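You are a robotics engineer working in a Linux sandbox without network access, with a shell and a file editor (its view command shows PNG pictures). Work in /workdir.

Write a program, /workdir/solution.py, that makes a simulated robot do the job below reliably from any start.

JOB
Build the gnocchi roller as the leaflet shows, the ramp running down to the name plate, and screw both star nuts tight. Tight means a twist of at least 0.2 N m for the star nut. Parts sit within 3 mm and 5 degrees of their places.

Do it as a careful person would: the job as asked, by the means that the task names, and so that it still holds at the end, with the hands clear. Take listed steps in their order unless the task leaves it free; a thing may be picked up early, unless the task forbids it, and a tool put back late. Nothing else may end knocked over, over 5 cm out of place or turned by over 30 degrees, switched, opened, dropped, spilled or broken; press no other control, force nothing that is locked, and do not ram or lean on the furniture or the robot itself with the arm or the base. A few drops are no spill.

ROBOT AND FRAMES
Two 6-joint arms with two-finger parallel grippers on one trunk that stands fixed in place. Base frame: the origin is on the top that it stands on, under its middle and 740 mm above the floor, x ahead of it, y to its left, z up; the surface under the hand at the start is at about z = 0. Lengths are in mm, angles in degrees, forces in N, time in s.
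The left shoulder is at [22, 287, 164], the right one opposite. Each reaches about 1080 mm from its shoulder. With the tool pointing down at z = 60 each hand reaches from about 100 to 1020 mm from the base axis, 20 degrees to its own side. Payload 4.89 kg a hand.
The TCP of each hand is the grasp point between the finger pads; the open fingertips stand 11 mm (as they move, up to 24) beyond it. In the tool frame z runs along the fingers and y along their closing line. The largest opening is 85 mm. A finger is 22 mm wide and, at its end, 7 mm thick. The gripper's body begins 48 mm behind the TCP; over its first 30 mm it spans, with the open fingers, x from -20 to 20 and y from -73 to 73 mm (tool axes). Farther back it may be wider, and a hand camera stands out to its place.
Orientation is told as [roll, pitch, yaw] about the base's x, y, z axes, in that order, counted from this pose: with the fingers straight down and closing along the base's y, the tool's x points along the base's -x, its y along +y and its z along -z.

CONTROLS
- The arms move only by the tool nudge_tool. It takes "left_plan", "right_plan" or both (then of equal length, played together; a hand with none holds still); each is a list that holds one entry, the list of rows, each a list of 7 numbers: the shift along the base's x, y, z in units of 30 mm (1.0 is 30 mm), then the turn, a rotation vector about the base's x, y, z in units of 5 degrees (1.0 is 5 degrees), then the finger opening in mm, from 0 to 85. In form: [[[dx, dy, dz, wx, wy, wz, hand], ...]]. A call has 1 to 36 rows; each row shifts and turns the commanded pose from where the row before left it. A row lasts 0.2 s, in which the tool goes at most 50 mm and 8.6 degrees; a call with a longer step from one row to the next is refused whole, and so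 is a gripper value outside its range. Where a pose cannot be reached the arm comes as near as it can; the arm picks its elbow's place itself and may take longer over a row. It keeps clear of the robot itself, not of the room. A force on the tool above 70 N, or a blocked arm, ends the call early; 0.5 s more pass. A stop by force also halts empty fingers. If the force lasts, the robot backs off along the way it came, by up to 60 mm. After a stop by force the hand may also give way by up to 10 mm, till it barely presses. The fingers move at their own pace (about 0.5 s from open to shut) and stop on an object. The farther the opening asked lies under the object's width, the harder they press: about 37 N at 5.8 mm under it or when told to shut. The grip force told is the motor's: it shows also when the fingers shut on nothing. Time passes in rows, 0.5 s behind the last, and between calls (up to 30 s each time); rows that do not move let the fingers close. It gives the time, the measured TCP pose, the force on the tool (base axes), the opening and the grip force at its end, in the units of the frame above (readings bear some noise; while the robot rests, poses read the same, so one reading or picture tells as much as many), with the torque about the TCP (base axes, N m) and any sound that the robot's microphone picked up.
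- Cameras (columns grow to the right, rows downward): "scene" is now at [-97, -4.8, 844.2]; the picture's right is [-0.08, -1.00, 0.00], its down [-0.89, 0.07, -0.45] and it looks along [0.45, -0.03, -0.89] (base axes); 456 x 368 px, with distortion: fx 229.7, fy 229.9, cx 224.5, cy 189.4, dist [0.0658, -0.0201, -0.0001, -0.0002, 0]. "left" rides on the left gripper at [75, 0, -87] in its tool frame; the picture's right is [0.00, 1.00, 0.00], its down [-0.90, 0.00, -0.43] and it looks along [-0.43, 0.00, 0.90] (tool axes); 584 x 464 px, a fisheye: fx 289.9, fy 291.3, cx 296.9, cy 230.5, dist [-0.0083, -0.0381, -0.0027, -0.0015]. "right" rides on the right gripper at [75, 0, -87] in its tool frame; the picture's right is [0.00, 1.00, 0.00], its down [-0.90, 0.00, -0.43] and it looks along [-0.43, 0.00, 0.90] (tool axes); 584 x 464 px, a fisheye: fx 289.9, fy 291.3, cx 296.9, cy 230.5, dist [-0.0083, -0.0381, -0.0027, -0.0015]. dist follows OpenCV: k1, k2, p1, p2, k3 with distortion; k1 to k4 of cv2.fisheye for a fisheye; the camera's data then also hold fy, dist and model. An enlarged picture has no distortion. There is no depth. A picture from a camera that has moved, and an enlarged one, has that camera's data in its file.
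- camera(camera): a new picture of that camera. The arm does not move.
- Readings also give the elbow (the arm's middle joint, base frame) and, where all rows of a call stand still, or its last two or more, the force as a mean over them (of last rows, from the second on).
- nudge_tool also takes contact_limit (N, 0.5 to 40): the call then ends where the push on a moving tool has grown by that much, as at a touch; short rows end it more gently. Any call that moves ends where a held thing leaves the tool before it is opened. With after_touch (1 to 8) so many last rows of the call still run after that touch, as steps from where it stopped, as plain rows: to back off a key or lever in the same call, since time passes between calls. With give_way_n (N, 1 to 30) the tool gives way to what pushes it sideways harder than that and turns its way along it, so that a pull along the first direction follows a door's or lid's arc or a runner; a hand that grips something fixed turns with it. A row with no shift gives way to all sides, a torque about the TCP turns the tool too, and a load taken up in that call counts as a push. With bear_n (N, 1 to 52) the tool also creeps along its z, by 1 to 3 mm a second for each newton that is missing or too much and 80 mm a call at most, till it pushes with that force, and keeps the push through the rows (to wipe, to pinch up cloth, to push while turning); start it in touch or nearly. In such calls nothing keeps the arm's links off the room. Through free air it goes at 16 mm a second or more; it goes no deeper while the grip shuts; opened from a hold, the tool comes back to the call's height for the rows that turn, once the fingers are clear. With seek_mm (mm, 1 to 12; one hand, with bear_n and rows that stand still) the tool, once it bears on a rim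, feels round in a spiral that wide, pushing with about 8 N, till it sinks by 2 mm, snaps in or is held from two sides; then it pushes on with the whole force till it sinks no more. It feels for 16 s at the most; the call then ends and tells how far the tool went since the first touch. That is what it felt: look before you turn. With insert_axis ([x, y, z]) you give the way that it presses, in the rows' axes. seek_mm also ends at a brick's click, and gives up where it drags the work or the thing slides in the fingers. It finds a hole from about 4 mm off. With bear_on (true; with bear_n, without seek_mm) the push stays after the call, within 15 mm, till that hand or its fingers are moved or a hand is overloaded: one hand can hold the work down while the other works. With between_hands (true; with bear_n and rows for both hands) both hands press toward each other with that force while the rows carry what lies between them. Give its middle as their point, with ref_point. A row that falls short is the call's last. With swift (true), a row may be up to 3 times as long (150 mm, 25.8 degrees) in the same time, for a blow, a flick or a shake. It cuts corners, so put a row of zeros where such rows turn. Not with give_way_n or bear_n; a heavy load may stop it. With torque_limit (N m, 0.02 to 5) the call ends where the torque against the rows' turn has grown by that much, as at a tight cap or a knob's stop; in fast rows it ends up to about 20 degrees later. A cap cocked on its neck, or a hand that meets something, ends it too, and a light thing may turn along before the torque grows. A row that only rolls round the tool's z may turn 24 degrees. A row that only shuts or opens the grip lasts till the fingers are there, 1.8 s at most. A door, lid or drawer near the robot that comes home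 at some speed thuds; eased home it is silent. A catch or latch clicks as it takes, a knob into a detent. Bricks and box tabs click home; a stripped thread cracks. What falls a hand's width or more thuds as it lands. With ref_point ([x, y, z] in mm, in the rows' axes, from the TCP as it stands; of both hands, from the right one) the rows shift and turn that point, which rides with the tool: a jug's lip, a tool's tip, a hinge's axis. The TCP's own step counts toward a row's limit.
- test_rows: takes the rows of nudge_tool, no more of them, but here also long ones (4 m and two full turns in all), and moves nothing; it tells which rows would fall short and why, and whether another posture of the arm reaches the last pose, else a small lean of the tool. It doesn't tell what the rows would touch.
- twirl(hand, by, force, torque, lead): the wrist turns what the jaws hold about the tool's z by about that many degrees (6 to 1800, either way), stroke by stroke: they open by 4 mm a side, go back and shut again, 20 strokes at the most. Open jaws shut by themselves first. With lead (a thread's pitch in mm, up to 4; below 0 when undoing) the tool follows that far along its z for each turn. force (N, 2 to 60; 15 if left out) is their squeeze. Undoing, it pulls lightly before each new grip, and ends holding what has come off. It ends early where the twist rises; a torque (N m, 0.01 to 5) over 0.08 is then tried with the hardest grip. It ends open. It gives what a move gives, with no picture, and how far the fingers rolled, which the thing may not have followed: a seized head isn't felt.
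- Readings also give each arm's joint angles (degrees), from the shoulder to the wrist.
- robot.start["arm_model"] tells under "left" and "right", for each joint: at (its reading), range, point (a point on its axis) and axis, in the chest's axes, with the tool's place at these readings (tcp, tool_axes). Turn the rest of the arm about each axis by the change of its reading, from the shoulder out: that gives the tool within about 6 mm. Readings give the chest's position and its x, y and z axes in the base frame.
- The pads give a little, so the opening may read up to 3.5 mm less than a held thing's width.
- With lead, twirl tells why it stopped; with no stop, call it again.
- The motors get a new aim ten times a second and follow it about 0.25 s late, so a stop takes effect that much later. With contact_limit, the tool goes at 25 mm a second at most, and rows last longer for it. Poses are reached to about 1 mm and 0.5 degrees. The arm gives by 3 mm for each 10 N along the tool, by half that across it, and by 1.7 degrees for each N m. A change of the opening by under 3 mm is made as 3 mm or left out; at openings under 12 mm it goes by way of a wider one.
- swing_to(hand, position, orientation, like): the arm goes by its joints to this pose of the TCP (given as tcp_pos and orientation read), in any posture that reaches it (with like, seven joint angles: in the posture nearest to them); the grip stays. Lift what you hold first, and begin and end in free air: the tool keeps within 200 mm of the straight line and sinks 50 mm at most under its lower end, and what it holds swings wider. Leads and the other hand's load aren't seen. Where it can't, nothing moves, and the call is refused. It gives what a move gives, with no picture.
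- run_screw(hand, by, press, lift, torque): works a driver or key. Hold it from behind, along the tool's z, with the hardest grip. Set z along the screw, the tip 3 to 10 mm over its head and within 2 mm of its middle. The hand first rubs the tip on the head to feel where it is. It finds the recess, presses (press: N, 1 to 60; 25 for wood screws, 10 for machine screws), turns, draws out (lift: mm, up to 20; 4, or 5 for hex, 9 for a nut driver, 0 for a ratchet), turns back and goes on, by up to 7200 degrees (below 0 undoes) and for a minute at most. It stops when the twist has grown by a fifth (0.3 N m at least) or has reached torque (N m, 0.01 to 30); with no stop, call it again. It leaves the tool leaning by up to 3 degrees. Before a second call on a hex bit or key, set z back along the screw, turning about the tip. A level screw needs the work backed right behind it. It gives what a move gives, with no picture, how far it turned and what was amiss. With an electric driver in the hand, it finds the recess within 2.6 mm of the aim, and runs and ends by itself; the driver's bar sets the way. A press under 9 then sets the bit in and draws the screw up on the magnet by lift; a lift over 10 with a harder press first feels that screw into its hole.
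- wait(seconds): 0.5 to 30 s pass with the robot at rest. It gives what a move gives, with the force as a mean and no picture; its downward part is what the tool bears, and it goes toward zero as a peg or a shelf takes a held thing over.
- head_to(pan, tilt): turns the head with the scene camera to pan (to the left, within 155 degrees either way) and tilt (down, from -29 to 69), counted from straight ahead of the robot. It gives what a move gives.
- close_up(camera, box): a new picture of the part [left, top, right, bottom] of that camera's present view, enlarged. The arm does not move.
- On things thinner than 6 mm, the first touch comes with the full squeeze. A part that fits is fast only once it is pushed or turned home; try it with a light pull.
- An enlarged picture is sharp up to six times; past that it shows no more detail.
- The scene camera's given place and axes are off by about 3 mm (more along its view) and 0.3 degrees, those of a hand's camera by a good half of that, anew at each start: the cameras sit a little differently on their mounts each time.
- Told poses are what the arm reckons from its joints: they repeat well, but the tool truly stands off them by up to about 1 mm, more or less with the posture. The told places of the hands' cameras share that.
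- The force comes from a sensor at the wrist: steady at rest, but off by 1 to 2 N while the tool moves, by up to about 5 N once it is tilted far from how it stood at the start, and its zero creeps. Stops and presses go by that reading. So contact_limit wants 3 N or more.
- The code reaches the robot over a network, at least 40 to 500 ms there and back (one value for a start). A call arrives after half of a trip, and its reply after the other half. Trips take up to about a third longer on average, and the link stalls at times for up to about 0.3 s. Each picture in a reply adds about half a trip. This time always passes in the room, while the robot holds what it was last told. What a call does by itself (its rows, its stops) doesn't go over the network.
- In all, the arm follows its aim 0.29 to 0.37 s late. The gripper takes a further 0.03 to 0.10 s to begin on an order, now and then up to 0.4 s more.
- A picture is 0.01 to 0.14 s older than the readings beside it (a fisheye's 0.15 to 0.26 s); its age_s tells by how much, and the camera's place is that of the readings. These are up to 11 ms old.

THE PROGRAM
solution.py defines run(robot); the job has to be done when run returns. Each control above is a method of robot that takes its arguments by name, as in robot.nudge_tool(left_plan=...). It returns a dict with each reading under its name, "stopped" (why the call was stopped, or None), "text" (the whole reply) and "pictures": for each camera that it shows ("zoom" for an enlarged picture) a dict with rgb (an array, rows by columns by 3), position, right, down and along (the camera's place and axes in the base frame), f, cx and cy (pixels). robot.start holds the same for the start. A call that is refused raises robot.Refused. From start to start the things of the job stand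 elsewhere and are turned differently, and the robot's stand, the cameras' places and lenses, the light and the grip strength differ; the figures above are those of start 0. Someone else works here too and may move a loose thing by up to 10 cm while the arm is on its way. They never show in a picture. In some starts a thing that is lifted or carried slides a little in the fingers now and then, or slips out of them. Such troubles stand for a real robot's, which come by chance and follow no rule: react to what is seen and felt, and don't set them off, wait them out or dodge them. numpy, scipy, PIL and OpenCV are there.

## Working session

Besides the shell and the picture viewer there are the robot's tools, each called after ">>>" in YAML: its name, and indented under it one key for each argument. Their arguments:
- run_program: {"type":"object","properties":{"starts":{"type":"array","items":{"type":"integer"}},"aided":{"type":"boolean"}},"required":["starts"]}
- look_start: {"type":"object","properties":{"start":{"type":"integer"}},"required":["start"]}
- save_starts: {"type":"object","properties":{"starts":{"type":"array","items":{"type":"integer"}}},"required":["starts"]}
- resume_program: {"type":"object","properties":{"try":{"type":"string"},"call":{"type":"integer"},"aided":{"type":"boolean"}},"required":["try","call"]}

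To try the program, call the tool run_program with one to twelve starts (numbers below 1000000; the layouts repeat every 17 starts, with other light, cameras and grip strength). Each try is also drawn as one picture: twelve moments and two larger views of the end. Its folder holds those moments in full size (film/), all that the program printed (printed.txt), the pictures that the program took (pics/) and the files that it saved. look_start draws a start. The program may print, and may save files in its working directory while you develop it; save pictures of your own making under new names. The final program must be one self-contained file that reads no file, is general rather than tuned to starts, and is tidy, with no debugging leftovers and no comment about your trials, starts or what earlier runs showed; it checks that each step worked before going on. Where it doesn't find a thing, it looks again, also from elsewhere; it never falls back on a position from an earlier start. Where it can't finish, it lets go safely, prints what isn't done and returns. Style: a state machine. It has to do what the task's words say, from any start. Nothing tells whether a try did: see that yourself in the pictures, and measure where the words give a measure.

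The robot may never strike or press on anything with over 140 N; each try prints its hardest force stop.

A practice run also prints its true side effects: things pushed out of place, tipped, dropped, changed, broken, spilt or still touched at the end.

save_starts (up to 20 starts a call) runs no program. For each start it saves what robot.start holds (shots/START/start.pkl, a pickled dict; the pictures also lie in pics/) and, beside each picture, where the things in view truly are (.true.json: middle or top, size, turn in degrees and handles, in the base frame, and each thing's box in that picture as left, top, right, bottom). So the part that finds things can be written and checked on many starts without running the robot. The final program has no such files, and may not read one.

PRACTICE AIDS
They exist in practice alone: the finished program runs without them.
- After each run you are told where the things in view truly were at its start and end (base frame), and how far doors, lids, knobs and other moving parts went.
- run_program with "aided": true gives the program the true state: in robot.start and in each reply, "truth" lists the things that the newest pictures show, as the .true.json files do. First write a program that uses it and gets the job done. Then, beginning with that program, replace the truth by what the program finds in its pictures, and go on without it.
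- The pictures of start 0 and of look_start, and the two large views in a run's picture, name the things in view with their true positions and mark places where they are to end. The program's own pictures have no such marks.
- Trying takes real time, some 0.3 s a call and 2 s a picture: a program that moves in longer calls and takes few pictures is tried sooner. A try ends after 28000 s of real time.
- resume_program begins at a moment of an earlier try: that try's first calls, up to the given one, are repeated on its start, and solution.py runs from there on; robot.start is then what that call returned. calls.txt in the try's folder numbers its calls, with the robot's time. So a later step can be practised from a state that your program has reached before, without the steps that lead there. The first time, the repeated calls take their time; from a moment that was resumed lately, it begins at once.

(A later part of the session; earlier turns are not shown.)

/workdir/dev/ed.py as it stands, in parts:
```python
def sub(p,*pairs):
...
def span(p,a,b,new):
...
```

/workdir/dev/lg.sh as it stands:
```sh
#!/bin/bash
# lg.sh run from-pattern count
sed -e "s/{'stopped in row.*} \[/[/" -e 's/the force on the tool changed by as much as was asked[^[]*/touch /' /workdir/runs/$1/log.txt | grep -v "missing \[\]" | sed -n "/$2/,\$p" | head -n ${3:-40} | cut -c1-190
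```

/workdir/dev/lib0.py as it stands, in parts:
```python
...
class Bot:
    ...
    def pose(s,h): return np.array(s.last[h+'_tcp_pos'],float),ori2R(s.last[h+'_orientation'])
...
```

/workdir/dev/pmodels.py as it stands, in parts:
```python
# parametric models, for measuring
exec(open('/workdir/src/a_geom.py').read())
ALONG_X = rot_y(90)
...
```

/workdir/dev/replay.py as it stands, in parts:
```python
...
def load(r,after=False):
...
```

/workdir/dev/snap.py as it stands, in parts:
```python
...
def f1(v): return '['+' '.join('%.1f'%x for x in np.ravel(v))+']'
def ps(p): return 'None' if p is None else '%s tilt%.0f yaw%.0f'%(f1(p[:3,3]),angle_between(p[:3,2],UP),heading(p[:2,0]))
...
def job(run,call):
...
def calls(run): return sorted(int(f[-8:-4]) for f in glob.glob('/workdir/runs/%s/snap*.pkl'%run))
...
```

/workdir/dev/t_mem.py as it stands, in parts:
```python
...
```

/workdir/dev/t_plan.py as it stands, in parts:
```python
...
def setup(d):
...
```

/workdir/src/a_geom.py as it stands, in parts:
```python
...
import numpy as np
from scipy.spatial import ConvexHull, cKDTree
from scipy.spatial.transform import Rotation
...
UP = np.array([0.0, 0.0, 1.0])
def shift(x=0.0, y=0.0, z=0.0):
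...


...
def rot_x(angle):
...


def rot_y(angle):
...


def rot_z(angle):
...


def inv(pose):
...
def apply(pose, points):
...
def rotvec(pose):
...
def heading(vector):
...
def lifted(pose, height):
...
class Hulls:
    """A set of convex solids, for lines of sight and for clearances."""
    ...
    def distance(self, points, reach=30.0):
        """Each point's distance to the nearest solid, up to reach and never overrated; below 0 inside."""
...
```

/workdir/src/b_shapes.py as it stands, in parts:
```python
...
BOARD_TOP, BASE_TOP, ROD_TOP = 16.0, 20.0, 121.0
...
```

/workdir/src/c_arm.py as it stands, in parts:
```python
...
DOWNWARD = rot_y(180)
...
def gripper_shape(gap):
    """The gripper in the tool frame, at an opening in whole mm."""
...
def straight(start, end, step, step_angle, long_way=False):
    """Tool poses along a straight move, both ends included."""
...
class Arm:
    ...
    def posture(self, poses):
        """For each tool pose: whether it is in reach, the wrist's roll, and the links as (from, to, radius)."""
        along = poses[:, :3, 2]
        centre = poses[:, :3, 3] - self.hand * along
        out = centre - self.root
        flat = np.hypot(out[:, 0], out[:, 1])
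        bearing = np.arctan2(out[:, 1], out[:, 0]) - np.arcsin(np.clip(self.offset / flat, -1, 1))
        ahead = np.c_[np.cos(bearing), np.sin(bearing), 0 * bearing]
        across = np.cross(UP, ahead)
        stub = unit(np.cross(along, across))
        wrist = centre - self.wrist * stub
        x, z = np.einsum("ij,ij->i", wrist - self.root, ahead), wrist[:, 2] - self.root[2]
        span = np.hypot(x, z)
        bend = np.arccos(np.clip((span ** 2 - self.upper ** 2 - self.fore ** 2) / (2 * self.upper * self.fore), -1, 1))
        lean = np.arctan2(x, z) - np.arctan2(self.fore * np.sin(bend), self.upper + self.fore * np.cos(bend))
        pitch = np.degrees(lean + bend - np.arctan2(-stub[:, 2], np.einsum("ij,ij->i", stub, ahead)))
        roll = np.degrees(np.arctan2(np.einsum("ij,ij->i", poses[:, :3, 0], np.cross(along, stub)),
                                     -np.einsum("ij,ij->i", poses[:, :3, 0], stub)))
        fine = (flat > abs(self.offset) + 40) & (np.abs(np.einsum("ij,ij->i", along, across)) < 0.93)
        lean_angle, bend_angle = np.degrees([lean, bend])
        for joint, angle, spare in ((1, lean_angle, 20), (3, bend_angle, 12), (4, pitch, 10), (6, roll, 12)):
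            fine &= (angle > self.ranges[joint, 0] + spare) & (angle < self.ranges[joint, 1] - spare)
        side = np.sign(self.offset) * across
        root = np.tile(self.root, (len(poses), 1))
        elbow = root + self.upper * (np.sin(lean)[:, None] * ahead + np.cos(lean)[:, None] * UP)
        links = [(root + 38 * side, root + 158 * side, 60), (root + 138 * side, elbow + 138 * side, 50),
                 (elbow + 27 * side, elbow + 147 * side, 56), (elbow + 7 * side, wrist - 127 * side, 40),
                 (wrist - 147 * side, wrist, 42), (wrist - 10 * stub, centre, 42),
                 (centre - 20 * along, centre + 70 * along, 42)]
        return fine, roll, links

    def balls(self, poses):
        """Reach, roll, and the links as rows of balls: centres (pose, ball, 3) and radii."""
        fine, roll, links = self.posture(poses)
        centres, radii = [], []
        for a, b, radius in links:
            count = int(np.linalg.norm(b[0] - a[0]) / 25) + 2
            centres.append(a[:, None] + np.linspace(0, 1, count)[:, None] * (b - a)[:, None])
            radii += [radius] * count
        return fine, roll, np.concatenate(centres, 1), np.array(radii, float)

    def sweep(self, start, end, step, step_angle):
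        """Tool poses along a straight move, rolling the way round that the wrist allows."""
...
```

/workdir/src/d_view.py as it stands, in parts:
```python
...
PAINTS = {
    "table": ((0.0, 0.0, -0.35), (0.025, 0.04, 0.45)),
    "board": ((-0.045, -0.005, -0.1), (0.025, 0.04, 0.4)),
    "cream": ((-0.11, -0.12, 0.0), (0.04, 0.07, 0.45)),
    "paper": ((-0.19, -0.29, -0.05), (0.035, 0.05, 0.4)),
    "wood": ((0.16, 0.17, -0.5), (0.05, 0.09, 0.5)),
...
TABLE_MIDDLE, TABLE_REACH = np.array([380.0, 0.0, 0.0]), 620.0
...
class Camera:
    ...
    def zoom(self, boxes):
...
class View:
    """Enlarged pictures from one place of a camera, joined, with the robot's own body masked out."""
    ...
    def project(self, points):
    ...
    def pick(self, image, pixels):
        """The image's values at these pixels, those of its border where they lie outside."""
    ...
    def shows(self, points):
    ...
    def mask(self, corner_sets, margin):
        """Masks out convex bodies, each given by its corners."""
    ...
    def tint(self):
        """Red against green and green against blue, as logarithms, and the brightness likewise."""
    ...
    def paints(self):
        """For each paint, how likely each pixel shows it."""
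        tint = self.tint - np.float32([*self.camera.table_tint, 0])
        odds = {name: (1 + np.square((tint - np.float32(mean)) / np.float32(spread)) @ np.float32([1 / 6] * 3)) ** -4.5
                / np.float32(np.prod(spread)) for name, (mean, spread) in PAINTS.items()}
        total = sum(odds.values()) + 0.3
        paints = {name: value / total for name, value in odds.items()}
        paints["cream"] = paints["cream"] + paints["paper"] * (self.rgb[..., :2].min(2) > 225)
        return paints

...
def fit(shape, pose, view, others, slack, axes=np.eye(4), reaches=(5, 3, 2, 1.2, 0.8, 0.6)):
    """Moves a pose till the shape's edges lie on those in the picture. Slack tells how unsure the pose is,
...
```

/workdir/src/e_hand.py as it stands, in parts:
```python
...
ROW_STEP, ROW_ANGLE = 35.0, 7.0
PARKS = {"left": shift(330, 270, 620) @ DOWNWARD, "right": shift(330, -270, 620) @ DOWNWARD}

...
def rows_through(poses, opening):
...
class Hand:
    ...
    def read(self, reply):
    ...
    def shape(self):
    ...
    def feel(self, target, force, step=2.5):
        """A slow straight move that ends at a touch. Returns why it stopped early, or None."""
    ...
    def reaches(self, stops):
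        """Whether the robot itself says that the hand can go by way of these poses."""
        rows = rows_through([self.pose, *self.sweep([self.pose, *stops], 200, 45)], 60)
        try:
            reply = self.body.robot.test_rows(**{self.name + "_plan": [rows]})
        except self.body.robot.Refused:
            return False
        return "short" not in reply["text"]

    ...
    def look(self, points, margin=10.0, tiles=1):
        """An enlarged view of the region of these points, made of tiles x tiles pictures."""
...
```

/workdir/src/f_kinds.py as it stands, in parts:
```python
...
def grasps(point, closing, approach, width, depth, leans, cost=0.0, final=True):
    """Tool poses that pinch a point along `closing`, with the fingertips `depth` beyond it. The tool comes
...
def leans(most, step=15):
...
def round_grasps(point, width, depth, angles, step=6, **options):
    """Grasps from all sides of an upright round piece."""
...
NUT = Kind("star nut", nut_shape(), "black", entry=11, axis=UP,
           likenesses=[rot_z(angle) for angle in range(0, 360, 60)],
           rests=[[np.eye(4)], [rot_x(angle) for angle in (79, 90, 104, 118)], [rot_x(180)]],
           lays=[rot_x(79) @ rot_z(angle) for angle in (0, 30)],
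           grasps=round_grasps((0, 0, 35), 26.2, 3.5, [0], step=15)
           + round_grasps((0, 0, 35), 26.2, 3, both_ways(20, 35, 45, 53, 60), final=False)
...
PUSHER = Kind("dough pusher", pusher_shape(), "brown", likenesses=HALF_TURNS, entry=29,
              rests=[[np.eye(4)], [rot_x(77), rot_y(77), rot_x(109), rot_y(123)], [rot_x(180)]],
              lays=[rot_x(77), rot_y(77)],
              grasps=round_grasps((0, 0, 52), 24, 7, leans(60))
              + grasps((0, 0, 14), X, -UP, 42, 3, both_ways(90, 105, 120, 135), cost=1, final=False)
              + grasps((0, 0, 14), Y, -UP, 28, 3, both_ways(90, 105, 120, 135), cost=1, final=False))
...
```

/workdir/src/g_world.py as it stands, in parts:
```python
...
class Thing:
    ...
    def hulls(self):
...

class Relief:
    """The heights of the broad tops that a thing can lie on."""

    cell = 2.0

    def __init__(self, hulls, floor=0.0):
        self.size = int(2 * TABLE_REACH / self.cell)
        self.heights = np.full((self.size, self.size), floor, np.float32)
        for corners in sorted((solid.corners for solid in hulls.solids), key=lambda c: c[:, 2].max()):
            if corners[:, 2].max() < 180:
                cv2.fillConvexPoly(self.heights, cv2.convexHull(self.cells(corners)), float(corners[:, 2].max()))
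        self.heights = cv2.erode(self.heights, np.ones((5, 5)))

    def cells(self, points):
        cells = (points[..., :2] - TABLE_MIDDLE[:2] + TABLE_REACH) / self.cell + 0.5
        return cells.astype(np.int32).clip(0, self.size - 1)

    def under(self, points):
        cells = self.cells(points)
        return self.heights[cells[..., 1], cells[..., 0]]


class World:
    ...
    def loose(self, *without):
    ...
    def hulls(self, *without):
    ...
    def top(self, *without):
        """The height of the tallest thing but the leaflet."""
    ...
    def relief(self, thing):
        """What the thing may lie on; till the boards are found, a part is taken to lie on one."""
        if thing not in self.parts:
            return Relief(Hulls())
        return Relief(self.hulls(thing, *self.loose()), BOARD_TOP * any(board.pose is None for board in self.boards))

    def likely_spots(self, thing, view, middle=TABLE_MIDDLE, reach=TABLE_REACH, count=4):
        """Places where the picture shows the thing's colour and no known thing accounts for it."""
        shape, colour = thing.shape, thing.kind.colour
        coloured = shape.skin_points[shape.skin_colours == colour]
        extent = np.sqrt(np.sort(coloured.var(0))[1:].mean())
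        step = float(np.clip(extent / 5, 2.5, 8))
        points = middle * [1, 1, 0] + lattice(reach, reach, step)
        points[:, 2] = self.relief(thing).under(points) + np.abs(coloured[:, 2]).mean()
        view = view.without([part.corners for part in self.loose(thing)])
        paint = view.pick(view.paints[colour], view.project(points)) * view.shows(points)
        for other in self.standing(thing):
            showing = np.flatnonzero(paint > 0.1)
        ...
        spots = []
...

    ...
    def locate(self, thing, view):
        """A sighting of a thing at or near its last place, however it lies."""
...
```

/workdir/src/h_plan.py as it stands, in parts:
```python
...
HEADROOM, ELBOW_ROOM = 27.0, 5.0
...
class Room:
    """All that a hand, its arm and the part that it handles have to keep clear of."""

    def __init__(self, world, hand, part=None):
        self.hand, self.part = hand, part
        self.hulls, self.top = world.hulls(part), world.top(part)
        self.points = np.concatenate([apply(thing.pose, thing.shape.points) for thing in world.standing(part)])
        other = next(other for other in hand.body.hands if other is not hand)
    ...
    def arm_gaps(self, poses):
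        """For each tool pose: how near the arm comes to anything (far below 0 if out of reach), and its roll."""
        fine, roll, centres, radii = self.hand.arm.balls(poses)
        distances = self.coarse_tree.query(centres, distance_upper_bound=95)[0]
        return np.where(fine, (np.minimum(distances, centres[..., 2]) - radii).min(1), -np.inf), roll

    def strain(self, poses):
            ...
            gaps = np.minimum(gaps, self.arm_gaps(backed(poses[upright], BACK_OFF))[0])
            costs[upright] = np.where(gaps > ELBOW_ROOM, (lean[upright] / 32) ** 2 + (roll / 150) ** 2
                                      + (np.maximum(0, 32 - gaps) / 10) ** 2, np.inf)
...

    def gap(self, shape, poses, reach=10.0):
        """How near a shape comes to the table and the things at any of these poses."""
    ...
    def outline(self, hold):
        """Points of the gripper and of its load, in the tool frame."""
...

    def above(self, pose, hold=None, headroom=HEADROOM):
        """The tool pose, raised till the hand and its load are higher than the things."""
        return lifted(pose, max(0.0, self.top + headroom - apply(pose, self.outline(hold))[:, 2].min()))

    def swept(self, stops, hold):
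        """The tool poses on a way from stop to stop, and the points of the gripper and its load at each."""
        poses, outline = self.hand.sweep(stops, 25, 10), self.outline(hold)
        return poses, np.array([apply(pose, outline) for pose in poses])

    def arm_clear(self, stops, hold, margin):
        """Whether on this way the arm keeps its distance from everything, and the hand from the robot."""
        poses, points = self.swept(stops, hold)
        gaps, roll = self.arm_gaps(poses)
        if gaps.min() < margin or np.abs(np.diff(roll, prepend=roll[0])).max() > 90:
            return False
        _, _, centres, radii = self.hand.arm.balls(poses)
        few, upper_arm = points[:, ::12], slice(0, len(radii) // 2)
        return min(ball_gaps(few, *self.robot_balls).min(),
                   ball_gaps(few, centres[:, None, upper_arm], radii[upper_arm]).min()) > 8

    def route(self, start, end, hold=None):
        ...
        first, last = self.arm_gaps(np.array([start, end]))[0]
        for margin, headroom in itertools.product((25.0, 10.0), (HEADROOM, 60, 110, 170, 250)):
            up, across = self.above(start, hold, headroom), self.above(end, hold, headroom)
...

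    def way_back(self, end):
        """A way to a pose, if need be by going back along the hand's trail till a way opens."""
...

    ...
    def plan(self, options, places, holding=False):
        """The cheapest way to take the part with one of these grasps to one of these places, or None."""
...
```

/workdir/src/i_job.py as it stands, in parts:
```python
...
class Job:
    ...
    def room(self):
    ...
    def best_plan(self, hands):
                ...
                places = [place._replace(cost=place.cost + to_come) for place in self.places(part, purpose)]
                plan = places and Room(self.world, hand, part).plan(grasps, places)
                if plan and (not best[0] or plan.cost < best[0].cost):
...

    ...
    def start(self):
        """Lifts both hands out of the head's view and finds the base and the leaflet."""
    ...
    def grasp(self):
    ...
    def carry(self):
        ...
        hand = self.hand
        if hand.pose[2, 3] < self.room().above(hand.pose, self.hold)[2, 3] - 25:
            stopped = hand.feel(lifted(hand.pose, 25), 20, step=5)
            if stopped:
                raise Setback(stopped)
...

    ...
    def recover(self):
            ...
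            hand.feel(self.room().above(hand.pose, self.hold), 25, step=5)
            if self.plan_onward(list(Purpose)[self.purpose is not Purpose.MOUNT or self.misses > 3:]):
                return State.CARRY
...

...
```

```bash
cd /workdir && export OMP_NUM_THREADS=1 OPENBLAS_NUM_THREADS=1 && cat >> dev/snap.py <<'E'
def zooms(run):
    d='/workdir/runs/'+run; cs=[int(l.split()[0]) for l in open(d+'/calls.txt') if 'close_up' in l]
    fs=sorted(glob.glob(d+'/pics/*zoom.json'),key=lambda f:int(os.path.basename(f).split('_')[0])); assert len(cs)==len(fs),(len(cs),len(fs))
    return dict(zip(cs,fs))
def pic(f):
    p=json.load(open(f)); p['rgb']=cv2.imread(f[:-4]+'png')[:,:,::-1].copy(); return p
def hand_view(j,files,hand=None):
    h=hand or j.hand; v=View([pic(f) for f in files],h.camera); h.pose=v.told@inv(h.mount)
    v.mask([apply(h.pose,x.corners) for x in h.shape.in_view.solids],1.5); return v
def holds(run,kinds=None):
    """(job, view, call) for each picture taken of a held part"""
    Z=zooms(run); C=calls(run)
    for a,b in zip(C,C[1:]):
        s=pickle.load(open('/workdir/runs/%s/snap%04d.pkl'%(run,a),'rb'))
        if s['state'] in('INSERT','SET_DOWN'):
            j,s=job(run,a)
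            if kinds and j.part.kind not in kinds: continue
            for c in Z:
                if a<c<=b and not(c-1 in Z): yield j,hand_view(j,[Z[c]]),c
def show(ims,cols=3,name='a',size=500):
    ims=[cv2.resize(i,(size,size)) for i in ims]; ims+=[ims[0]*0]*(-len(ims)%cols)
    cv2.imwrite('/workdir/view/%s.png'%name,np.vstack([np.hstack(ims[i:i+cols]) for i in range(0,len(ims),cols)]))
E
cat > dev/t9.py <<'E'
exec(open('/workdir/dev/snap.py').read())
for run in sys.argv[1:]:
  for j,v,c in holds(run,[PUSHER]):
    tool=j.hand.pose; sh=j.part.shape; g=j.gripped; pivot=apply(g,j.plan.grasp.point)
    seen=fit(sh,tool@g,v,Hulls(),[2,1,2,1,2,1],tool)
    res=[]
    for a in range(-12,13,3):
      for yaw in (-4,0,4):
        p=tool@shift(*pivot)@rot_y(a)@rot_z(yaw)@shift(*-pivot)@g
        res.append(fit(sh,p,v,Hulls(),[4,1,4,1,4,3],tool))
    b=max(res,key=merit); d=lambda s: f1(np.r_[(inv(tool)@s.pose-g)[:3,3],rotvec(inv(tool)@s.pose@inv(g))])
    print(run[-7:],c,'yaw %.0f'%heading(g[:2,0]),'%.2f'%seen.merit,d(seen),'best %.2f'%b.merit,d(b))
E
python3 dev/t9.py 014_start35 014_start26 014_start30 014_start21 014_start24 014_start32 013_start22 013_start23 013_start28
```

```text
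start35 525 yaw 138 0.83 [0.4 -1.3 -0.7 1.5 -0.2 -0.7] best 0.84 [0.4 -1.4 -0.6 1.7 -0.0 -0.6]
start35 528 yaw 138 0.79 [0.7 -0.9 -0.8 0.9 0.0 0.7] best 0.82 [0.3 -1.5 -0.5 1.8 -0.2 -1.2]
start35 531 yaw 138 0.84 [0.5 -1.3 -0.7 1.5 -0.1 -0.8] best 0.84 [0.5 -1.3 -0.8 1.5 -0.2 -0.8]
start35 540 yaw 138 0.75 [-0.0 -1.6 -0.4 1.7 -0.3 -1.0] best 0.79 [1.5 -2.5 -1.9 2.1 0.0 -1.2]
start35 545 yaw 138 0.75 [-1.2 -0.3 0.6 0.8 -0.3 -0.5] best 0.79 [-8.0 1.0 -5.6 -0.8 -13.1 -0.1]
start35 548 yaw 138 0.71 [-0.7 -0.2 0.1 0.6 -0.2 0.7] best 0.79 [0.2 -1.0 -2.7 0.1 -2.3 -2.0]
start35 551 yaw 138 0.72 [0.0 0.1 -0.2 0.0 0.2 1.3] best 0.81 [0.4 -0.8 -3.7 -0.3 -2.6 -1.9]
start35 554 yaw 138 0.77 [-1.9 1.1 0.5 -0.7 -1.1 0.5] best 0.80 [-1.9 -0.4 0.3 1.2 -1.2 -1.8]
start35 563 yaw 137 0.77 [0.9 0.2 -0.7 0.3 0.1 -0.7] best 0.80 [3.7 -1.9 -1.9 1.8 1.7 -0.1]
start35 567 yaw 137 0.75 [1.0 -0.4 -0.2 1.0 0.5 -1.0] best 0.76 [-5.2 0.6 -7.8 -0.9 -12.6 1.5]
start35 570 yaw 137 0.74 [1.0 -0.2 -0.2 0.7 0.5 -0.6] best 0.79 [-5.4 0.7 -8.3 -0.9 -13.3 1.6]
start35 575 yaw 137 0.73 [0.7 -0.3 -0.0 1.0 0.3 -1.2] best 0.74 [-4.9 0.6 -6.9 -0.7 -11.5 1.3]
start35 584 yaw 137 0.74 [1.1 0.4 -1.2 0.1 -0.1 -1.0] best 0.76 [4.0 -2.2 -0.4 3.1 4.1 0.6]
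start35 587 yaw 137 0.74 [1.0 -0.2 -0.4 0.9 0.4 -1.4] best 0.75 [-4.9 0.5 -7.9 -0.9 -12.3 1.4]
start35 596 yaw 137 0.75 [1.6 -0.5 -1.1 1.0 0.6 -0.7] best 0.75 [2.2 -0.9 -1.0 1.3 1.5 -0.2]
start35 598 yaw 137 0.73 [1.5 -0.4 -1.0 0.9 0.6 -0.8] best 0.76 [4.6 -2.5 -3.1 1.9 1.9 -0.4]
start35 616 yaw 78 0.84 [1.0 0.5 -1.3 -0.4 0.1 -0.3] best 0.84 [-6.8 0.3 -4.9 0.0 -11.2 0.8]
start35 618 yaw 78 0.82 [0.9 0.5 -0.9 -0.3 0.6 0.0] best 0.84 [1.0 0.6 -1.3 -0.3 0.2 -0.3]
start26 445 yaw 174 0.75 [-0.8 0.1 -1.0 0.5 -1.1 -0.6] best 0.78 [0.1 -0.3 -3.5 0.9 -1.2 -0.9]
start26 450 yaw 174 0.80 [0.1 -0.2 -3.4 0.7 -1.0 -0.7] best 0.80 [0.1 -0.3 -3.5 0.8 -1.1 -0.8]
start30 503 yaw 126 0.77 [0.9 0.1 -0.8 -1.1 0.6 -0.1] best 0.78 [1.0 0.2 -0.7 -1.0 0.6 -0.7]
start30 509 yaw 126 0.78 [1.4 0.0 -1.7 -0.5 0.7 -0.6] best 0.78 [1.4 0.1 -1.7 -0.7 0.7 -0.6]
start21 465 yaw 90 0.78 [0.4 0.3 0.2 0.3 1.2 0.2] best 0.79 [0.5 -0.1 -0.1 0.7 1.0 1.3]
start21 468 yaw 90 0.76 [0.4 0.3 0.2 0.3 1.4 0.1] best 0.79 [8.0 -0.3 1.7 1.1 12.5 0.7]
start24 475 yaw -103 0.90 [-1.8 0.6 -0.5 -0.8 -1.4 -0.2] best 0.91 [-2.0 -0.7 -1.0 0.1 -2.0 0.6]
start24 478 yaw -103 0.88 [-1.8 0.5 -0.3 -0.9 -1.2 -0.1] best 0.89 [-1.9 -1.0 -0.8 0.2 -1.7 0.8]
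start32 211 yaw 42 0.81 [0.1 0.1 -0.6 -0.3 -0.1 0.1] best 0.81 [0.1 0.1 -0.6 -0.3 -0.1 0.1]
start32 213 yaw 42 0.85 [0.2 0.1 -0.6 -0.3 0.0 0.0] best 0.85 [0.2 0.1 -0.4 -0.4 0.2 -0.1]
start32 541 yaw 30 0.83 [0.8 -0.1 -2.2 0.5 0.5 -0.2] best 0.80 [-1.1 -0.1 -4.5 0.6 -3.6 -0.9]
start32 546 yaw 30 0.78 [0.7 0.0 -1.8 0.4 0.8 -0.3] best 0.81 [1.2 0.9 -6.2 -0.2 -2.6 -0.7]
start22 416 yaw -174 0.40 [-0.8 0.3 0.6 -0.2 -1.9 -0.0] best 0.47 [13.6 -0.4 1.9 -0.6 16.3 -1.7]
start22 418 yaw -174 0.34 [-0.1 -0.1 0.0 -0.1 -1.4 -0.0] best 0.44 [-5.0 0.1 0.8 -0.4 -8.1 3.7]
start22 420 yaw -174 0.33 [0.4 0.0 0.1 -0.1 -1.2 0.1] best 0.44 [-6.8 -0.5 0.0 -0.1 -10.3 3.4]
start22 424 yaw -166 0.70 [0.3 -0.5 -0.5 0.4 0.4 0.2] best 0.71 [0.3 -0.7 -0.5 0.5 0.4 0.4]
start22 427 yaw -166 0.72 [-0.1 -0.5 0.1 0.1 0.4 0.5] best 0.73 [1.5 0.3 2.4 0.1 3.9 -0.7]
start22 448 yaw -179 0.84 [-0.7 0.2 -0.9 0.2 -0.7 -0.3] best 0.86 [-1.0 -0.1 -1.1 0.1 -1.1 0.2]
start22 451 yaw -179 0.83 [-0.6 -0.1 -0.5 0.1 -0.1 -0.2] best 0.86 [-1.7 1.5 -0.9 -0.4 -1.7 -1.7]
start23 562 yaw 66 0.87 [0.3 0.2 -0.7 -0.3 -0.1 -0.4] best 0.87 [-6.2 1.5 -3.5 -1.5 -9.6 0.5]
start23 567 yaw 66 0.87 [0.4 0.2 -0.7 -0.4 -0.1 -0.4] best 0.87 [0.4 0.3 -0.7 -0.4 -0.1 -0.5]
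start28 418 yaw 108 0.75 [0.7 -0.3 -1.0 0.3 -0.3 0.5] best 0.79 [0.8 -0.5 -1.3 0.9 -0.9 0.6]
start28 421 yaw 108 0.77 [0.9 -0.3 -1.4 0.7 -0.7 0.5] best 0.79 [1.9 -0.7 -3.6 -0.0 -0.2 0.4]
```

```bash
cd /workdir && dev/lg.sh 014_start32 "CHOOSE.*first star" 36; echo; dev/lg.sh 014_start24 "VERIFY t=823" 30; grep -H -E "moved [0-9]+" runs/01[34]_*/log.txt | cut -c1-140
```

```text
CHOOSE t=601 cpu=102 wall=09:34:54 call~294 first star nut
  plan STAND left c20.2 w 26.2 open 34 44 lean 33>45 from [580.6 158.5 6.2] tilt76 yaw-85 to [432.9 238.0 16.0] tilt0 yaw-90
APPROACH t=601 cpu=104 wall=09:35:06 call~300 first star nut
   see d059 star nut d [-0.0 1.2 -1.1 0.4 2.3 1.7] m0.57 e0.49 c0.76 s1.00
   see d060 star nut d [0.0 0.0 0.0 0.0 0.0 0.0] m0.38 e0.26 c0.66 s1.00
  SETBACK the star nut is not where it was
RECOVER t=637 cpu=129 wall=09:36:16 call~312 first star nut
SURVEY t=659 cpu=129 wall=09:36:40 call~314 first star nut
CHOOSE t=664 cpu=131 wall=09:37:01 call~324 first star nut
  plan STAND right c21.2 w 26.2 open 34 44 lean 22>53 from [580.5 159.7 5.1] tilt73 yaw-83 to [434.0 238.6 16.0] tilt0 yaw60
APPROACH t=664 cpu=143 wall=09:37:49 call~338 first star nut
   see d062 star nut d [-1.3 -16.7 1.7 -7.5 -2.2 -27.9] m0.59 e0.55 c0.68 s1.00
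CHOOSE t=698 cpu=155 wall=09:38:21 call~344 first star nut
  plan STAND right c20.7 w 26.2 open 38 44 lean 27>53 from [579.3 143.0 6.7] tilt77 yaw-111 to [313.1 242.7 16.0] tilt0 yaw-120
APPROACH t=698 cpu=156 wall=09:38:39 call~346 first star nut
   see d063 star nut d [0.1 0.3 0.6 -8.0 1.3 2.1] m0.59 e0.52 c0.73 s1.00
   see d064 star nut d [1.7 0.1 -0.6 -16.4 6.1 6.1] m0.82 e0.85 c0.74 s1.00
CHOOSE t=738 cpu=171 wall=09:39:33 call~354 first star nut
  plan STAND right c21.1 w 26.2 open 38 44 lean 28>53 from [581.1 143.5 6.7] tilt78 yaw-103 to [433.4 237.4 16.0] tilt0 yaw90
APPROACH t=738 cpu=176 wall=09:39:52 call~360 first star nut
   see d065 star nut d [0.3 -0.1 -1.8 -0.4 -0.1 0.1] m0.81 e0.82 c0.78 s1.00
   see d066 star nut d [0.1 0.1 1.7 -0.2 0.2 0.1] m0.82 e0.85 c0.76 s1.00
GRASP t=754 cpu=177 wall=09:40:06 call~365 first star nut
  gap 25.7
CARRY t=770 cpu=177 wall=09:40:28 call~372 first star nut
SET_DOWN t=780 cpu=177 wall=09:40:50 call~374 first star nut
   hold d067 [0.0 0.8 -1.7 0.8 -0.1 -0.7] m0.91 e0.91 c0.90 s0.55 gap 25.7
   hold d068 [-0.1 -0.3 0.5 0.0 0.1 0.0] m0.90 e0.88 c0.95 s0.52 gap 25.7
    ! nudge_tool row 11 (right hand): touch  [421.9 248.8 62.5] F [2.4 -0.7 1.1] T [0.16, 0.21, -0.1] gap 25.7
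    feel short by [-0.0 0.2 5.1]
RELEASE t=794 cpu=178 wall=09:41:21 call~379 first star nut
VERIFY t=800 cpu=178 wall=09:41:30 call~381 first star nut
   see d069 star nut d [0.7 -0.1 -0.1 -0.3 -0.5 0.9] m0.81 e0.87 c0.67 s1.00
CHOOSE t=800 cpu=178 wall=09:41:32 call~382 first star nut
  plan MOUNT right c0.4 w 26.2 open 44 44 lean 1>0 from [433.9 237.3 15.0] tilt1 yaw91 to [414.9 -28.9 109.8] tilt0 yaw90
APPROACH t=800 cpu=178 wall=09:41:35 call~384 first star nut

VERIFY t=823 cpu=117 wall=09:46:04 call~366 second star nut
   see d074 star nut d [-0.5 -1.1 -0.3 -0.5 0.4 1.8] m0.91 e0.91 c0.92 s1.00
CHOOSE t=823 cpu=117 wall=09:46:06 call~367 second star nut
  plan MOUNT right c0.8 w 26.2 open 44 44 lean 1>0 from [489.6 -250.9 16.4] tilt1 yaw-28 to [416.2 78.0 110.2] tilt0 yaw31
APPROACH t=823 cpu=117 wall=09:46:08 call~369 second star nut
   see d075 star nut d [1.1 1.6 -1.4 -0.1 -0.4 -2.4] m0.88 e0.91 c0.82 s0.89
   see d076 star nut d [0.2 0.2 0.1 -0.1 -0.3 -0.3] m0.83 e0.88 c0.71 s0.87
GRASP t=834 cpu=118 wall=09:46:24 call~374 second star nut
  SETBACK the fingers shut to 16 mm instead of 26
  gap 16.4
RECOVER t=844 cpu=118 wall=09:46:35 call~378 second star nut
SURVEY t=849 cpu=118 wall=09:46:43 call~380 second star nut
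   note star nut [457.2 -286.9 22.9] tilt79 yaw-53 m0.65 moved 102
CHOOSE t=854 cpu=137 wall=09:47:18 call~390 second star nut
  plan STAND left c48.1 w 26.2 open 44 44 lean 26>53 from [457.2 -286.9 22.9] tilt79 yaw-53 to [366.0 253.4 16.0] tilt0 yaw-60
APPROACH t=854 cpu=138 wall=09:47:44 call~394 second star nut
   see d078 star nut d [-0.9 3.2 -1.4 -6.0 -3.5 0.7] m0.81 e0.83 c0.77 s1.00
   see d079 star nut d [0.6 -0.1 1.3 -0.7 -1.9 0.1] m0.83 e0.84 c0.81 s1.00
GRASP t=888 cpu=139 wall=09:48:00 call~399 second star nut
  gap 26.5
CARRY t=898 cpu=139 wall=09:48:11 call~403 second star nut
SET_DOWN t=906 cpu=139 wall=09:48:26 call~405 second star nut
   hold d080 [-0.8 -0.2 -0.3 -0.2 -0.3 0.2] m0.84 e0.90 c0.71 s0.59 gap 26.5
   hold d081 [0.5 -0.2 -0.4 0.1 0.7 -0.1] m0.83 e0.93 c0.61 s0.59 gap 26.5
    ! nudge_tool row 12 (left hand): touch  [379.6 261.5 62.9] F [0.2 -1.8 0.2] T [0.1, 0.0, -0.14] gap 26.5
    feel short by [0.1 -0.2 5.6]
RELEASE t=921 cpu=139 wall=09:48:56 call~411 second star nut
VERIFY t=926 cpu=140 wall=09:49:03 call~413 second star nut
   see d082 star nut d [-0.5 -0.1 -0.8 0.3 -0.1 -0.2] m0.72 e0.90 c0.31 s0.86
CHOOSE t=926 cpu=148 wall=09:49:13 call~414 second star nut
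runs/013_start27/log.txt:   note star nut [184.2 277.6 22.3] tilt76 yaw162 m0.80 moved 182
runs/013_start28/log.txt:   note side frame board [450.8 -251.6 1.5] tilt1 yaw90 m0.64 moved 13
runs/014_start21/log.txt:   note side frame board [448.9 -250.9 1.0] tilt0 yaw90 m0.67 moved 11
runs/014_start24/log.txt:   note star nut [457.2 -286.9 22.9] tilt79 yaw-53 m0.65 moved 102
runs/014_start25/log.txt:   note dough pusher [869.9 -509.2 22.7] tilt83 yaw172 m0.52 moved 761
runs/014_start25/log.txt:   note dough pusher [874.0 -512.0 20.7] tilt79 yaw-29 m0.56 moved 8
runs/014_start30/log.txt:   note star nut [580.5 -85.4 15.0] tilt0 yaw26 m0.71 moved 26
runs/014_start34/log.txt:   note leaflet [159.6 -238.8 1.7] tilt0 yaw133 m0.75 moved 16
runs/014_start34/log.txt:   note star nut [527.2 -81.4 27.7] tilt91 yaw90 m0.68 moved 509
runs/014_start35/log.txt:   note star nut [522.7 -157.8 22.2] tilt80 yaw-162 m0.65 moved 226
runs/014_start35/log.txt:   note star nut [530.6 -171.0 14.6] tilt0 yaw47 m0.77 moved 109
runs/014_start44/log.txt:   note plain roller [197.8 80.3 35.1] tilt0 yaw48 m0.77 moved 12
```

```bash
cd /workdir/runs; rm /workdir/view/a.png; python3 - <<'E'
import cv2,numpy as np
fs=['014_start32/d059_seestar.jpg','014_start32/d060_seestar.jpg','014_start32/d064_seestar.jpg','014_start24/d074_seestar.jpg','014_start24/d076_seestar.jpg','014_start24/d078_seestar.jpg']
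ims=[cv2.resize(cv2.imread(f),(500,500)) for f in fs]
cv2.imwrite('/workdir/view/a.png',np.vstack([np.hstack(ims[:3]),np.hstack(ims[3:])]))
E
sed -n 369,380p 014_start24/calls.txt; ls 014_start24/film
```

```text
369 824.6 s test_rows
370 831.4 s nudge_tool
371 831.7 s close_up
372 834.2 s nudge_tool
373 834.4 s close_up
374 835.0 s test_rows
375 836.5 s nudge_tool
376 838.5 s nudge_tool
377 841.8 s nudge_tool
378 843.5 s nudge_tool
379 845.3 s nudge_tool
380 848.7 s nudge_tool
00_0s.png
01_35s.png
02_58s.png
03_132s.png
04_195s.png
05_244s.png
06_341s.png
07_422s.png
08_660s.png
09_926s.png
10_1039s.png
11_1217s.png
```

View /workdir/view/a.png

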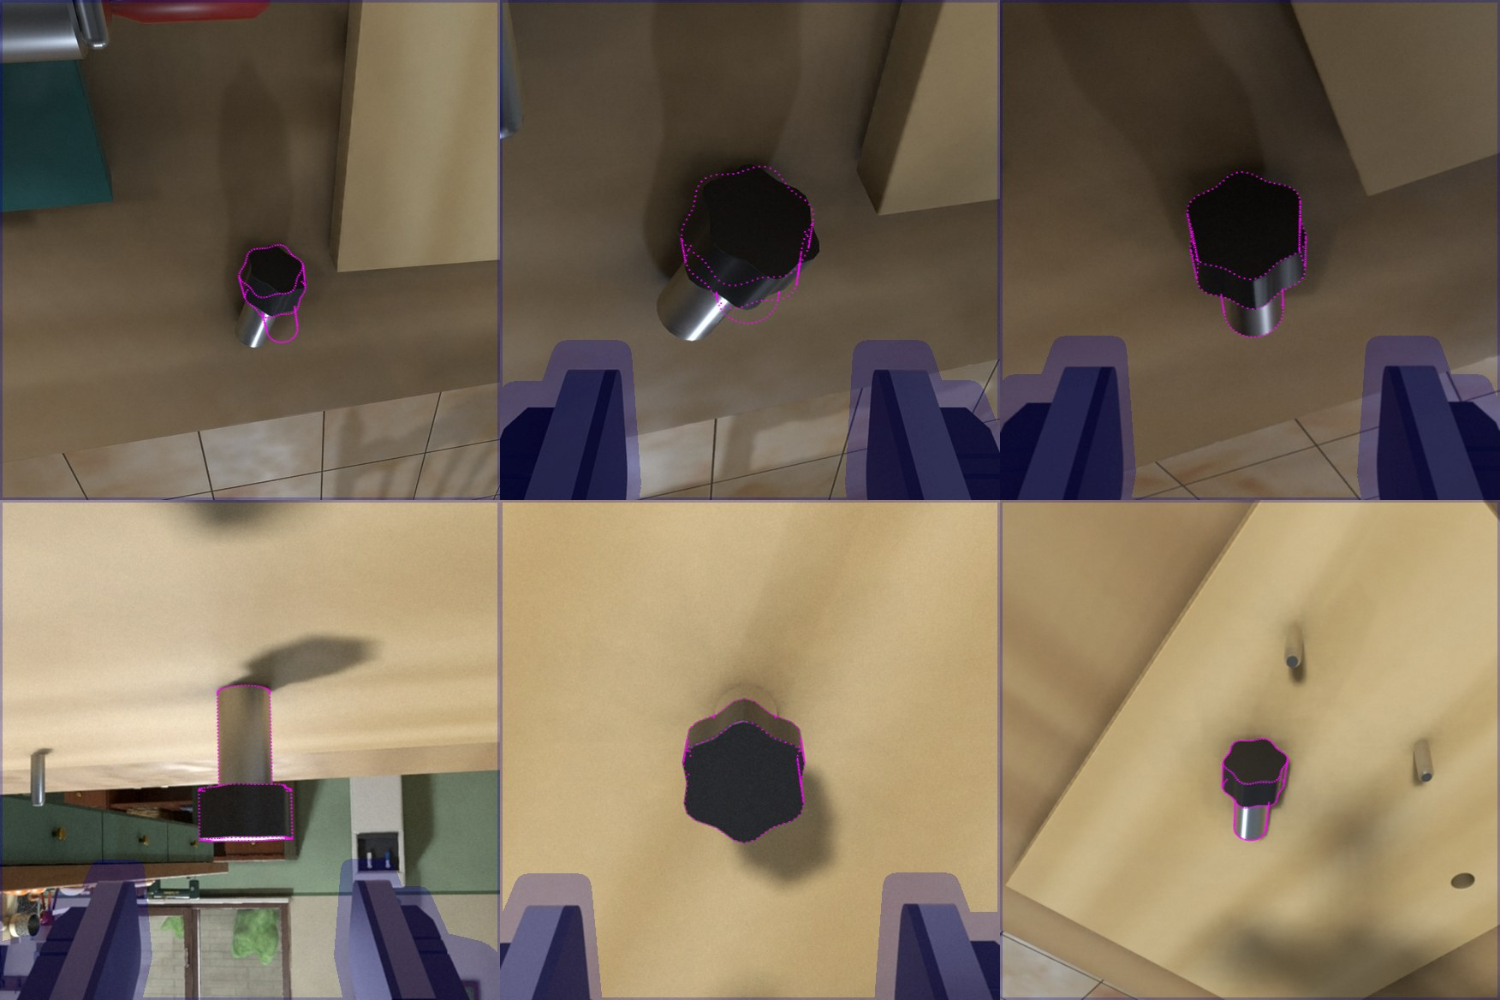

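```bash
cd /workdir && export OMP_NUM_THREADS=1 OPENBLAS_NUM_THREADS=1 && cat dev/add_truth.py; cat > dev/t10.py <<'E'
__name__='x'
exec(open('/workdir/dev/t_plan.py').read())
for d in ('lay_start0','lay_start10','lay_start9','lay_start2','lay_start3','lay_start7'):
    j,w=setup(d)
    for h in j.body.hands:
        r=Room(w,h); s=1 if h.name=='left' else -1
        P=np.array([shift(x,s*y,z)@DOWNWARD for x in (330,280,230) for y in (330,270,220,170) for z in (620,)])
        print(d[4:],h.name,r.arm_gaps(P)[0].clip(-99,99).round().reshape(3,4).astype(int).tolist())
for h in j.body.hands: print([(a[0].round(),b[0].round()) for a,b,r in h.arm.posture(PARKS[h.name][None])[2]][:3])
E
python3 dev/t10.py
cat > dev/t11.py <<'E'
exec(open('/workdir/dev/snap.py').read())
run='014_start32'; Z=zooms(run); j,s=job(run,300); cs=[c for c in Z if 300<c<313]; print(cs)
base=NUT.rests
for name,spins in (('0',(0,)),('0,30',(0,30)),('3',(0,20,40))):
  NUT.rests=[base[0],[r@rot_z(a) for r in base[1] for a in spins],base[2]]
  for c in (302,308):
    if c not in Z: continue
    v=hand_view(j,[Z[c]]); t0=time.time(); r=j.world.locate(j.part,v); print(name,c,ps(r.pose),'%.2f'%r.merit,'%.1fs'%(time.time()-t0))
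E
python3 dev/t11.py
```

```text
# adds the first stock of a run as a layout for the planner's tests
exec(open('/workdir/dev/snap.py').read())
TR=pickle.load(open('/workdir/dev/truths.pkl','rb')); NAME={v.name:k for k,v in KIND.items()}
try: LAY=pickle.load(open('/workdir/dev/layouts.pkl','rb'))
except Exception: LAY={'lay_start%s'%d.split('start')[1]:v for d,v in TR.items()}
for run in sys.argv[1:]:
    for c in calls(run):
        j,s=job(run,c)
        if s['state']=='CHOOSE':
            LAY.setdefault('lay_start%d'%(int(run.split('start')[1])%17),[(NAME[n],p) for n,p,_ in s['things'] if p is not None]); break
pickle.dump(LAY,open('/workdir/dev/layouts.pkl','wb')); print(sorted(int(k[9:]) for k in LAY))
start0 left [[99, 99, 99, 99], [99, 99, 99, 99], [99, 99, 99, 99]]
start0 right [[-4, 19, 35, 99], [-2, 25, 99, 99], [-7, 27, 99, 99]]
start10 left [[99, 99, 99, 99], [99, 99, 99, 99], [99, 99, 99, 99]]
start10 right [[6, 18, 45, 99], [6, 19, 99, 99], [0, 21, 99, 99]]
start9 left [[99, 99, 99, 99], [99, 99, 99, 99], [99, 99, 99, 99]]
start9 right [[-6, 16, 33, 99], [-5, 23, 45, 99], [-10, 26, 99, 99]]
start2 left [[21, 99, 99, 99], [19, 99, 99, 99], [12, 99, 99, 99]]
start2 right [[99, 99, 99, 99], [99, 99, 99, 99], [99, 99, 99, 99]]
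start3 left [[99, 99, 99, 99], [33, 99, 99, 99], [28, 99, 99, 99]]
start3 right [[23, 99, 99, 99], [19, 99, 99, 99], [14, 99, 99, 99]]
start7 left [[99, 99, 99, 99], [99, 99, 99, 99], [99, 99, 99, 99]]
start7 right [[99, 99, 99, 99], [99, 99, 99, 99], [30, 99, 99, 99]]
[(array([ 58., 382., 164.]), array([ 51., 262., 164.])), (array([ 52., 282., 164.]), array([-40., 287., 579.])), (array([-34., 398., 579.]), array([-41., 279., 579.]))]
[(array([  58., -382.,  164.]), array([  51., -262.,  164.])), (array([  52., -282.,  164.]), array([ -41., -288.,  579.])), (array([ -34., -399.,  579.]), array([ -41., -279.,  579.]))]
[302, 303, 304, 305, 306, 308, 309, 310, 311, 312]
0 302 [580.5 159.7 5.1] tilt73 yaw-83 0.57 2.2s
0 308 [577.0 158.9 2.8] tilt68 yaw-83 0.50 2.2s
0,30 302 [581.0 143.9 5.5] tilt78 yaw-103 0.86 3.6s
0,30 308 [580.6 144.1 6.9] tilt78 yaw-103 0.80 3.9s
3 302 [580.9 143.8 5.6] tilt78 yaw-103 0.86 5.0s
3 308 [580.4 144.1 7.0] tilt78 yaw-103 0.80 5.1s
```

```bash
cd /workdir && export OMP_NUM_THREADS=1 OPENBLAS_NUM_THREADS=1 && python3 dev/add_truth.py 014_start35 014_start30 && python3 - <<'E'
exec(open('/workdir/dev/ed.py').read())
sub('e_hand.py','shift(330, 270, 620) @ DOWNWARD, "right": shift(330, -270, 620)','shift(290, 210, 620) @ DOWNWARD, "right": shift(290, -210, 620)',
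'''        rows = rows_through([self.pose, *self.sweep([self.pose, *stops], 200, 45)], 60)
''','''        poses = self.sweep([self.pose, *stops], 200, 45)
        rows = rows_through([self.pose, *poses[::-(len(poses) // 36 + 1)][::-1]], 60)
''')
sub('f_kinds.py','[rot_x(angle) for angle in (79, 90, 104, 118)], [rot_x(180)]],',
'''[rot_x(tilt) @ rot_z(spin) for tilt in (79, 90, 104, 118) for spin in (0, 30)],
                  [rot_x(180)]],''',
'''              grasps=round_grasps((0, 0, 52), 24, 7, leans(60))
''','''              grasps=grasps((0, 0, 31.4), Y, -UP, 39.6, 4.5, leans(30))
              + round_grasps((0, 0, 52), 24, 7, leans(60), step=90, cost=3)
              + round_grasps((0, 0, 52), 24, 7, leans(60), cost=4, final=False)
''')
sub('c_arm.py','''        """For each tool pose: whether it is in reach, the wrist's roll, and the links as (from, to, radius)."""''',
'''        """For each tool pose: the leeway to the arm's limits (1 is ample, 0 none), the wrist's roll, and the
        links as (from, to, radius)."""''',
'''        fine = (flat > abs(self.offset) + 40) & (np.abs(np.einsum("ij,ij->i", along, across)) < 0.93)
''','''        leeway = np.minimum((flat - abs(self.offset)) / 40, (1 - np.abs(np.einsum("ij,ij->i", along, across))) / 0.07)
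''','''            fine &= (angle > self.ranges[joint, 0] + spare) & (angle < self.ranges[joint, 1] - spare)
''','''            leeway = np.minimum(leeway, np.abs(angle[:, None].clip(*self.ranges[joint]) - self.ranges[joint]).min(1) / spare)
''','        return fine, roll, links','        return leeway, roll, links','''"""Reach, roll, and''','''"""Leeway, roll, and''','        fine, roll, links = self.posture','        leeway, roll, links = self.posture','return fine, roll, np.conc','return leeway, roll, np.conc')
sub('c_arm.py','''            leeway = np.minimum(leeway, np.abs(angle[:, None].clip(*self.ranges[joint]) - self.ranges[joint]).min(1) / spare)
''','''            low, high = self.ranges[joint]
            leeway = np.minimum(leeway, np.minimum(angle - low, high - angle) / spare)
''')
span('g_world.py','class Relief:','    def cells','''class Relief:
    """The heights of things over the table, each top widened by a margin or, if that is below 0, narrowed."""

    cell = 2.0

    def __init__(self, hulls, margin, floor=0.0):
        self.size = int(2 * TABLE_REACH / self.cell)
        self.heights = np.full((self.size, self.size), floor, np.float32)
        for corners in sorted((solid.corners for solid in hulls.solids), key=lambda c: c[:, 2].max()):
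            if corners[:, 2].max() < 180:
                cv2.fillConvexPoly(self.heights, cv2.convexHull(self.cells(corners)), float(corners[:, 2].max()))
        width = 2 * round(abs(margin) / self.cell) + 1
        self.heights = (cv2.dilate if margin > 0 else cv2.erode)(self.heights, np.ones((width, width)))

''')
sub('g_world.py','''        if thing not in self.parts:
            return Relief(Hulls())
        return Relief(self.hulls(thing, *self.loose()), BOARD_TOP * any(board.pose is None for board in self.boards))
''','''        if thing not in self.parts:
            return Relief(Hulls(), 0)
        floor = BOARD_TOP * any(board.pose is None for board in self.boards)
        return Relief(self.hulls(thing, *self.loose()), -4, floor)
''')
sub('h_plan.py','''    """All that a hand, its arm and the part that it handles have to keep clear of."""

    def __init__(self, world, hand, part=None):
        self.hand, self.part = hand, part
        self.hulls, self.top = world.hulls(part), world.top(part)
''','''    """All that a hand, its arm and the part that it handles have to keep clear of. Plans are made with the full
    margins and carried out with a share of them, so that they outlast a closer look."""

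    def __init__(self, world, hand, part=None, share=0.4):
        self.hand, self.part, self.share = hand, part, share
        self.hulls, self.top = world.hulls(part), world.top(part)
        self.skyline = Relief(self.hulls, 28)
''','''        fine, roll, centres, radii = self.hand.arm.balls(poses)
        distances = self.coarse_tree.query(centres, distance_upper_bound=95)[0]
        return np.where(fine, (np.minimum(distances, centres[..., 2]) - radii).min(1), -np.inf), roll
''','''        leeway, roll, centres, radii = self.hand.arm.balls(poses)
        distances = self.coarse_tree.query(centres, distance_upper_bound=95)[0]
        return np.where(leeway > self.share, (np.minimum(distances, centres[..., 2]) - radii).min(1), -np.inf), roll
''','np.where(gaps > ELBOW_ROOM, (lean','np.where(gaps > self.share * ELBOW_ROOM, (lean')
span('h_plan.py','    def above(','    def swept','''    def above(self, pose, hold=None, headroom=HEADROOM):
        """The tool pose, raised over all things. With a load, which may slip, only over those that are near."""
        points = apply(pose, self.outline(hold))
        ground = self.top if hold is None else self.skyline.under(points)
        return lifted(pose, max(0.0, np.max(ground + headroom - points[:, 2])))

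    def flight(self, start, end, hold, headroom):
        """Stops from above one tool pose to above another. A load goes no higher than it has to."""
        ends = [self.above(pose, hold, headroom) for pose in (start, end)]
        if hold is None:
            return ends
        poses = np.array([start, *self.hand.sweep([start, lifted(end, start[2, 3] - end[2, 3])], 25, 10)])
        poses[:, 2, 3] = 0
        heights = maximum_filter1d([self.above(pose, hold, headroom)[2, 3] for pose in poses], 3)
        heights[[0, -1]] = np.maximum(heights[[0, -1]], [pose[2, 3] for pose in ends])
        poses[:, 2, 3] = np.minimum(np.maximum.accumulate(heights), np.maximum.accumulate(heights[::-1])[::-1])
        return list(poses)

''')
span('h_plan.py','        for margin, headroom in itertools','    def way_back','''        for margin, headroom in itertools.product((25.0, 10 * self.share), (HEADROOM, 60, 110, 170, 250)):
            stops = self.flight(start, end, hold, headroom)
            arm_margin = min(margin, max(first, -8) - 2, max(last, self.share * ELBOW_ROOM) - 2)
            if (self.arm_clear([start, *stops, end], hold, arm_margin)
                    and self.hulls.distance(self.swept(stops, hold)[1].reshape(-1, 3), margin).min() >= margin
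                    and self.gap(gripper_shape(40), straight(end, stops[-1], 25, 10)) > 0
                    and self.gap(gripper_shape(40), straight(stops[0], start, 25, 10)[:-1]) > -4):
                return [*stops, end]
        return None

''')
sub('a_geom.py','from scipy.spatial import','from scipy.ndimage import maximum_filter1d\nfrom scipy.spatial import')
sub('i_job.py','plan = places and Room(self.world, hand, part).plan(grasps, places)','plan = places and Room(self.world, hand, part, share=1.0).plan(grasps, places)',
'''        if hand.pose[2, 3] < self.room().above(hand.pose, self.hold)[2, 3] - 25:
            stopped = hand.feel(lifted(hand.pose, 25), 20, step=5)
''','''        if hand.pose[2, 3] < self.room().above(hand.pose, self.hold)[2, 3] - 15:
            stopped = hand.feel(lifted(hand.pose, 22), 20, step=5)
''','self.misses > 3:','self.misses > 2:')
sub('d_view.py','''        odds = {name: (1 + np.square((tint - np.float32(mean)) / np.float32(spread)) @ np.float32([1 / 6] * 3)) ** -4.5
                / np.float32(np.prod(spread)) for name, (mean, spread) in PAINTS.items()}
        total = sum(odds.values()) + 0.3
        paints = {name: value / total for name, value in odds.items()}
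''','''        paints = {}
        for name, (mean, spread) in PAINTS.items():
            misfit = np.square((tint - np.float32(mean)) / np.float32(spread)) @ np.float32([1 / 6] * 3)
            paints[name] = ((1 + misfit) ** -4.5 / np.prod(spread)).astype(np.float16)
        total = sum(paints.values(), np.full(tint.shape[:2], 0.3, np.float32))
        for odds in paints.values():
            odds /= total
''')
sub('g_world.py','paint = view.pick(view.paints[colour], view.project(points)) * view.shows(points)','paint = np.float32(view.pick(view.paints[colour], view.project(points)) * view.shows(points))')
E
grep -n "straight(stops\[0\]" src/h_plan.py; python3 dev/t_mem.py
```

```text
[0, 1, 2, 3, 4, 5, 6, 7, 8, 9, 10, 11, 13, 15, 16]
149:                    and self.gap(gripper_shape(40), straight(stops[0], start, 25, 10)[:-1]) > -4):
import 91 MB peak; now 91 cpu 0.5
load 101 MB peak; now 94 cpu 0.5
view 171 MB peak; now 171 cpu 0.8
[1622  900] [(373, 456, 3), (373, 456, 3), (373, 456, 3), (373, 456, 3), (373, 456, 3), (373, 456, 3)]
paints 224 MB peak; now 207 cpu 1.5
stock 283 MB peak; now 283 cpu 26.2
dict_keys([0, 6, 5, 4, 2, 1, 3]) [('base', np.float64(0.84)), ('leaflet', np.float64(0.81)), ('side frame board', 0.0), ('roller board', 0.0), ('ramp', np.float64(0.91)), ('side frame', np.float64(0.76)), ('side frame', np.float64(0.75)), ('plain roller', np.float64(0.79)), ('crank roller', np.float64(0.72)), ('hopper', np.float64(0.86)), ('star nut', np.float64(0.8)), ('star nut', np.float64(0.78)), ('dough pusher', np.float64(0.78)), ('mast', 0.0)]
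```

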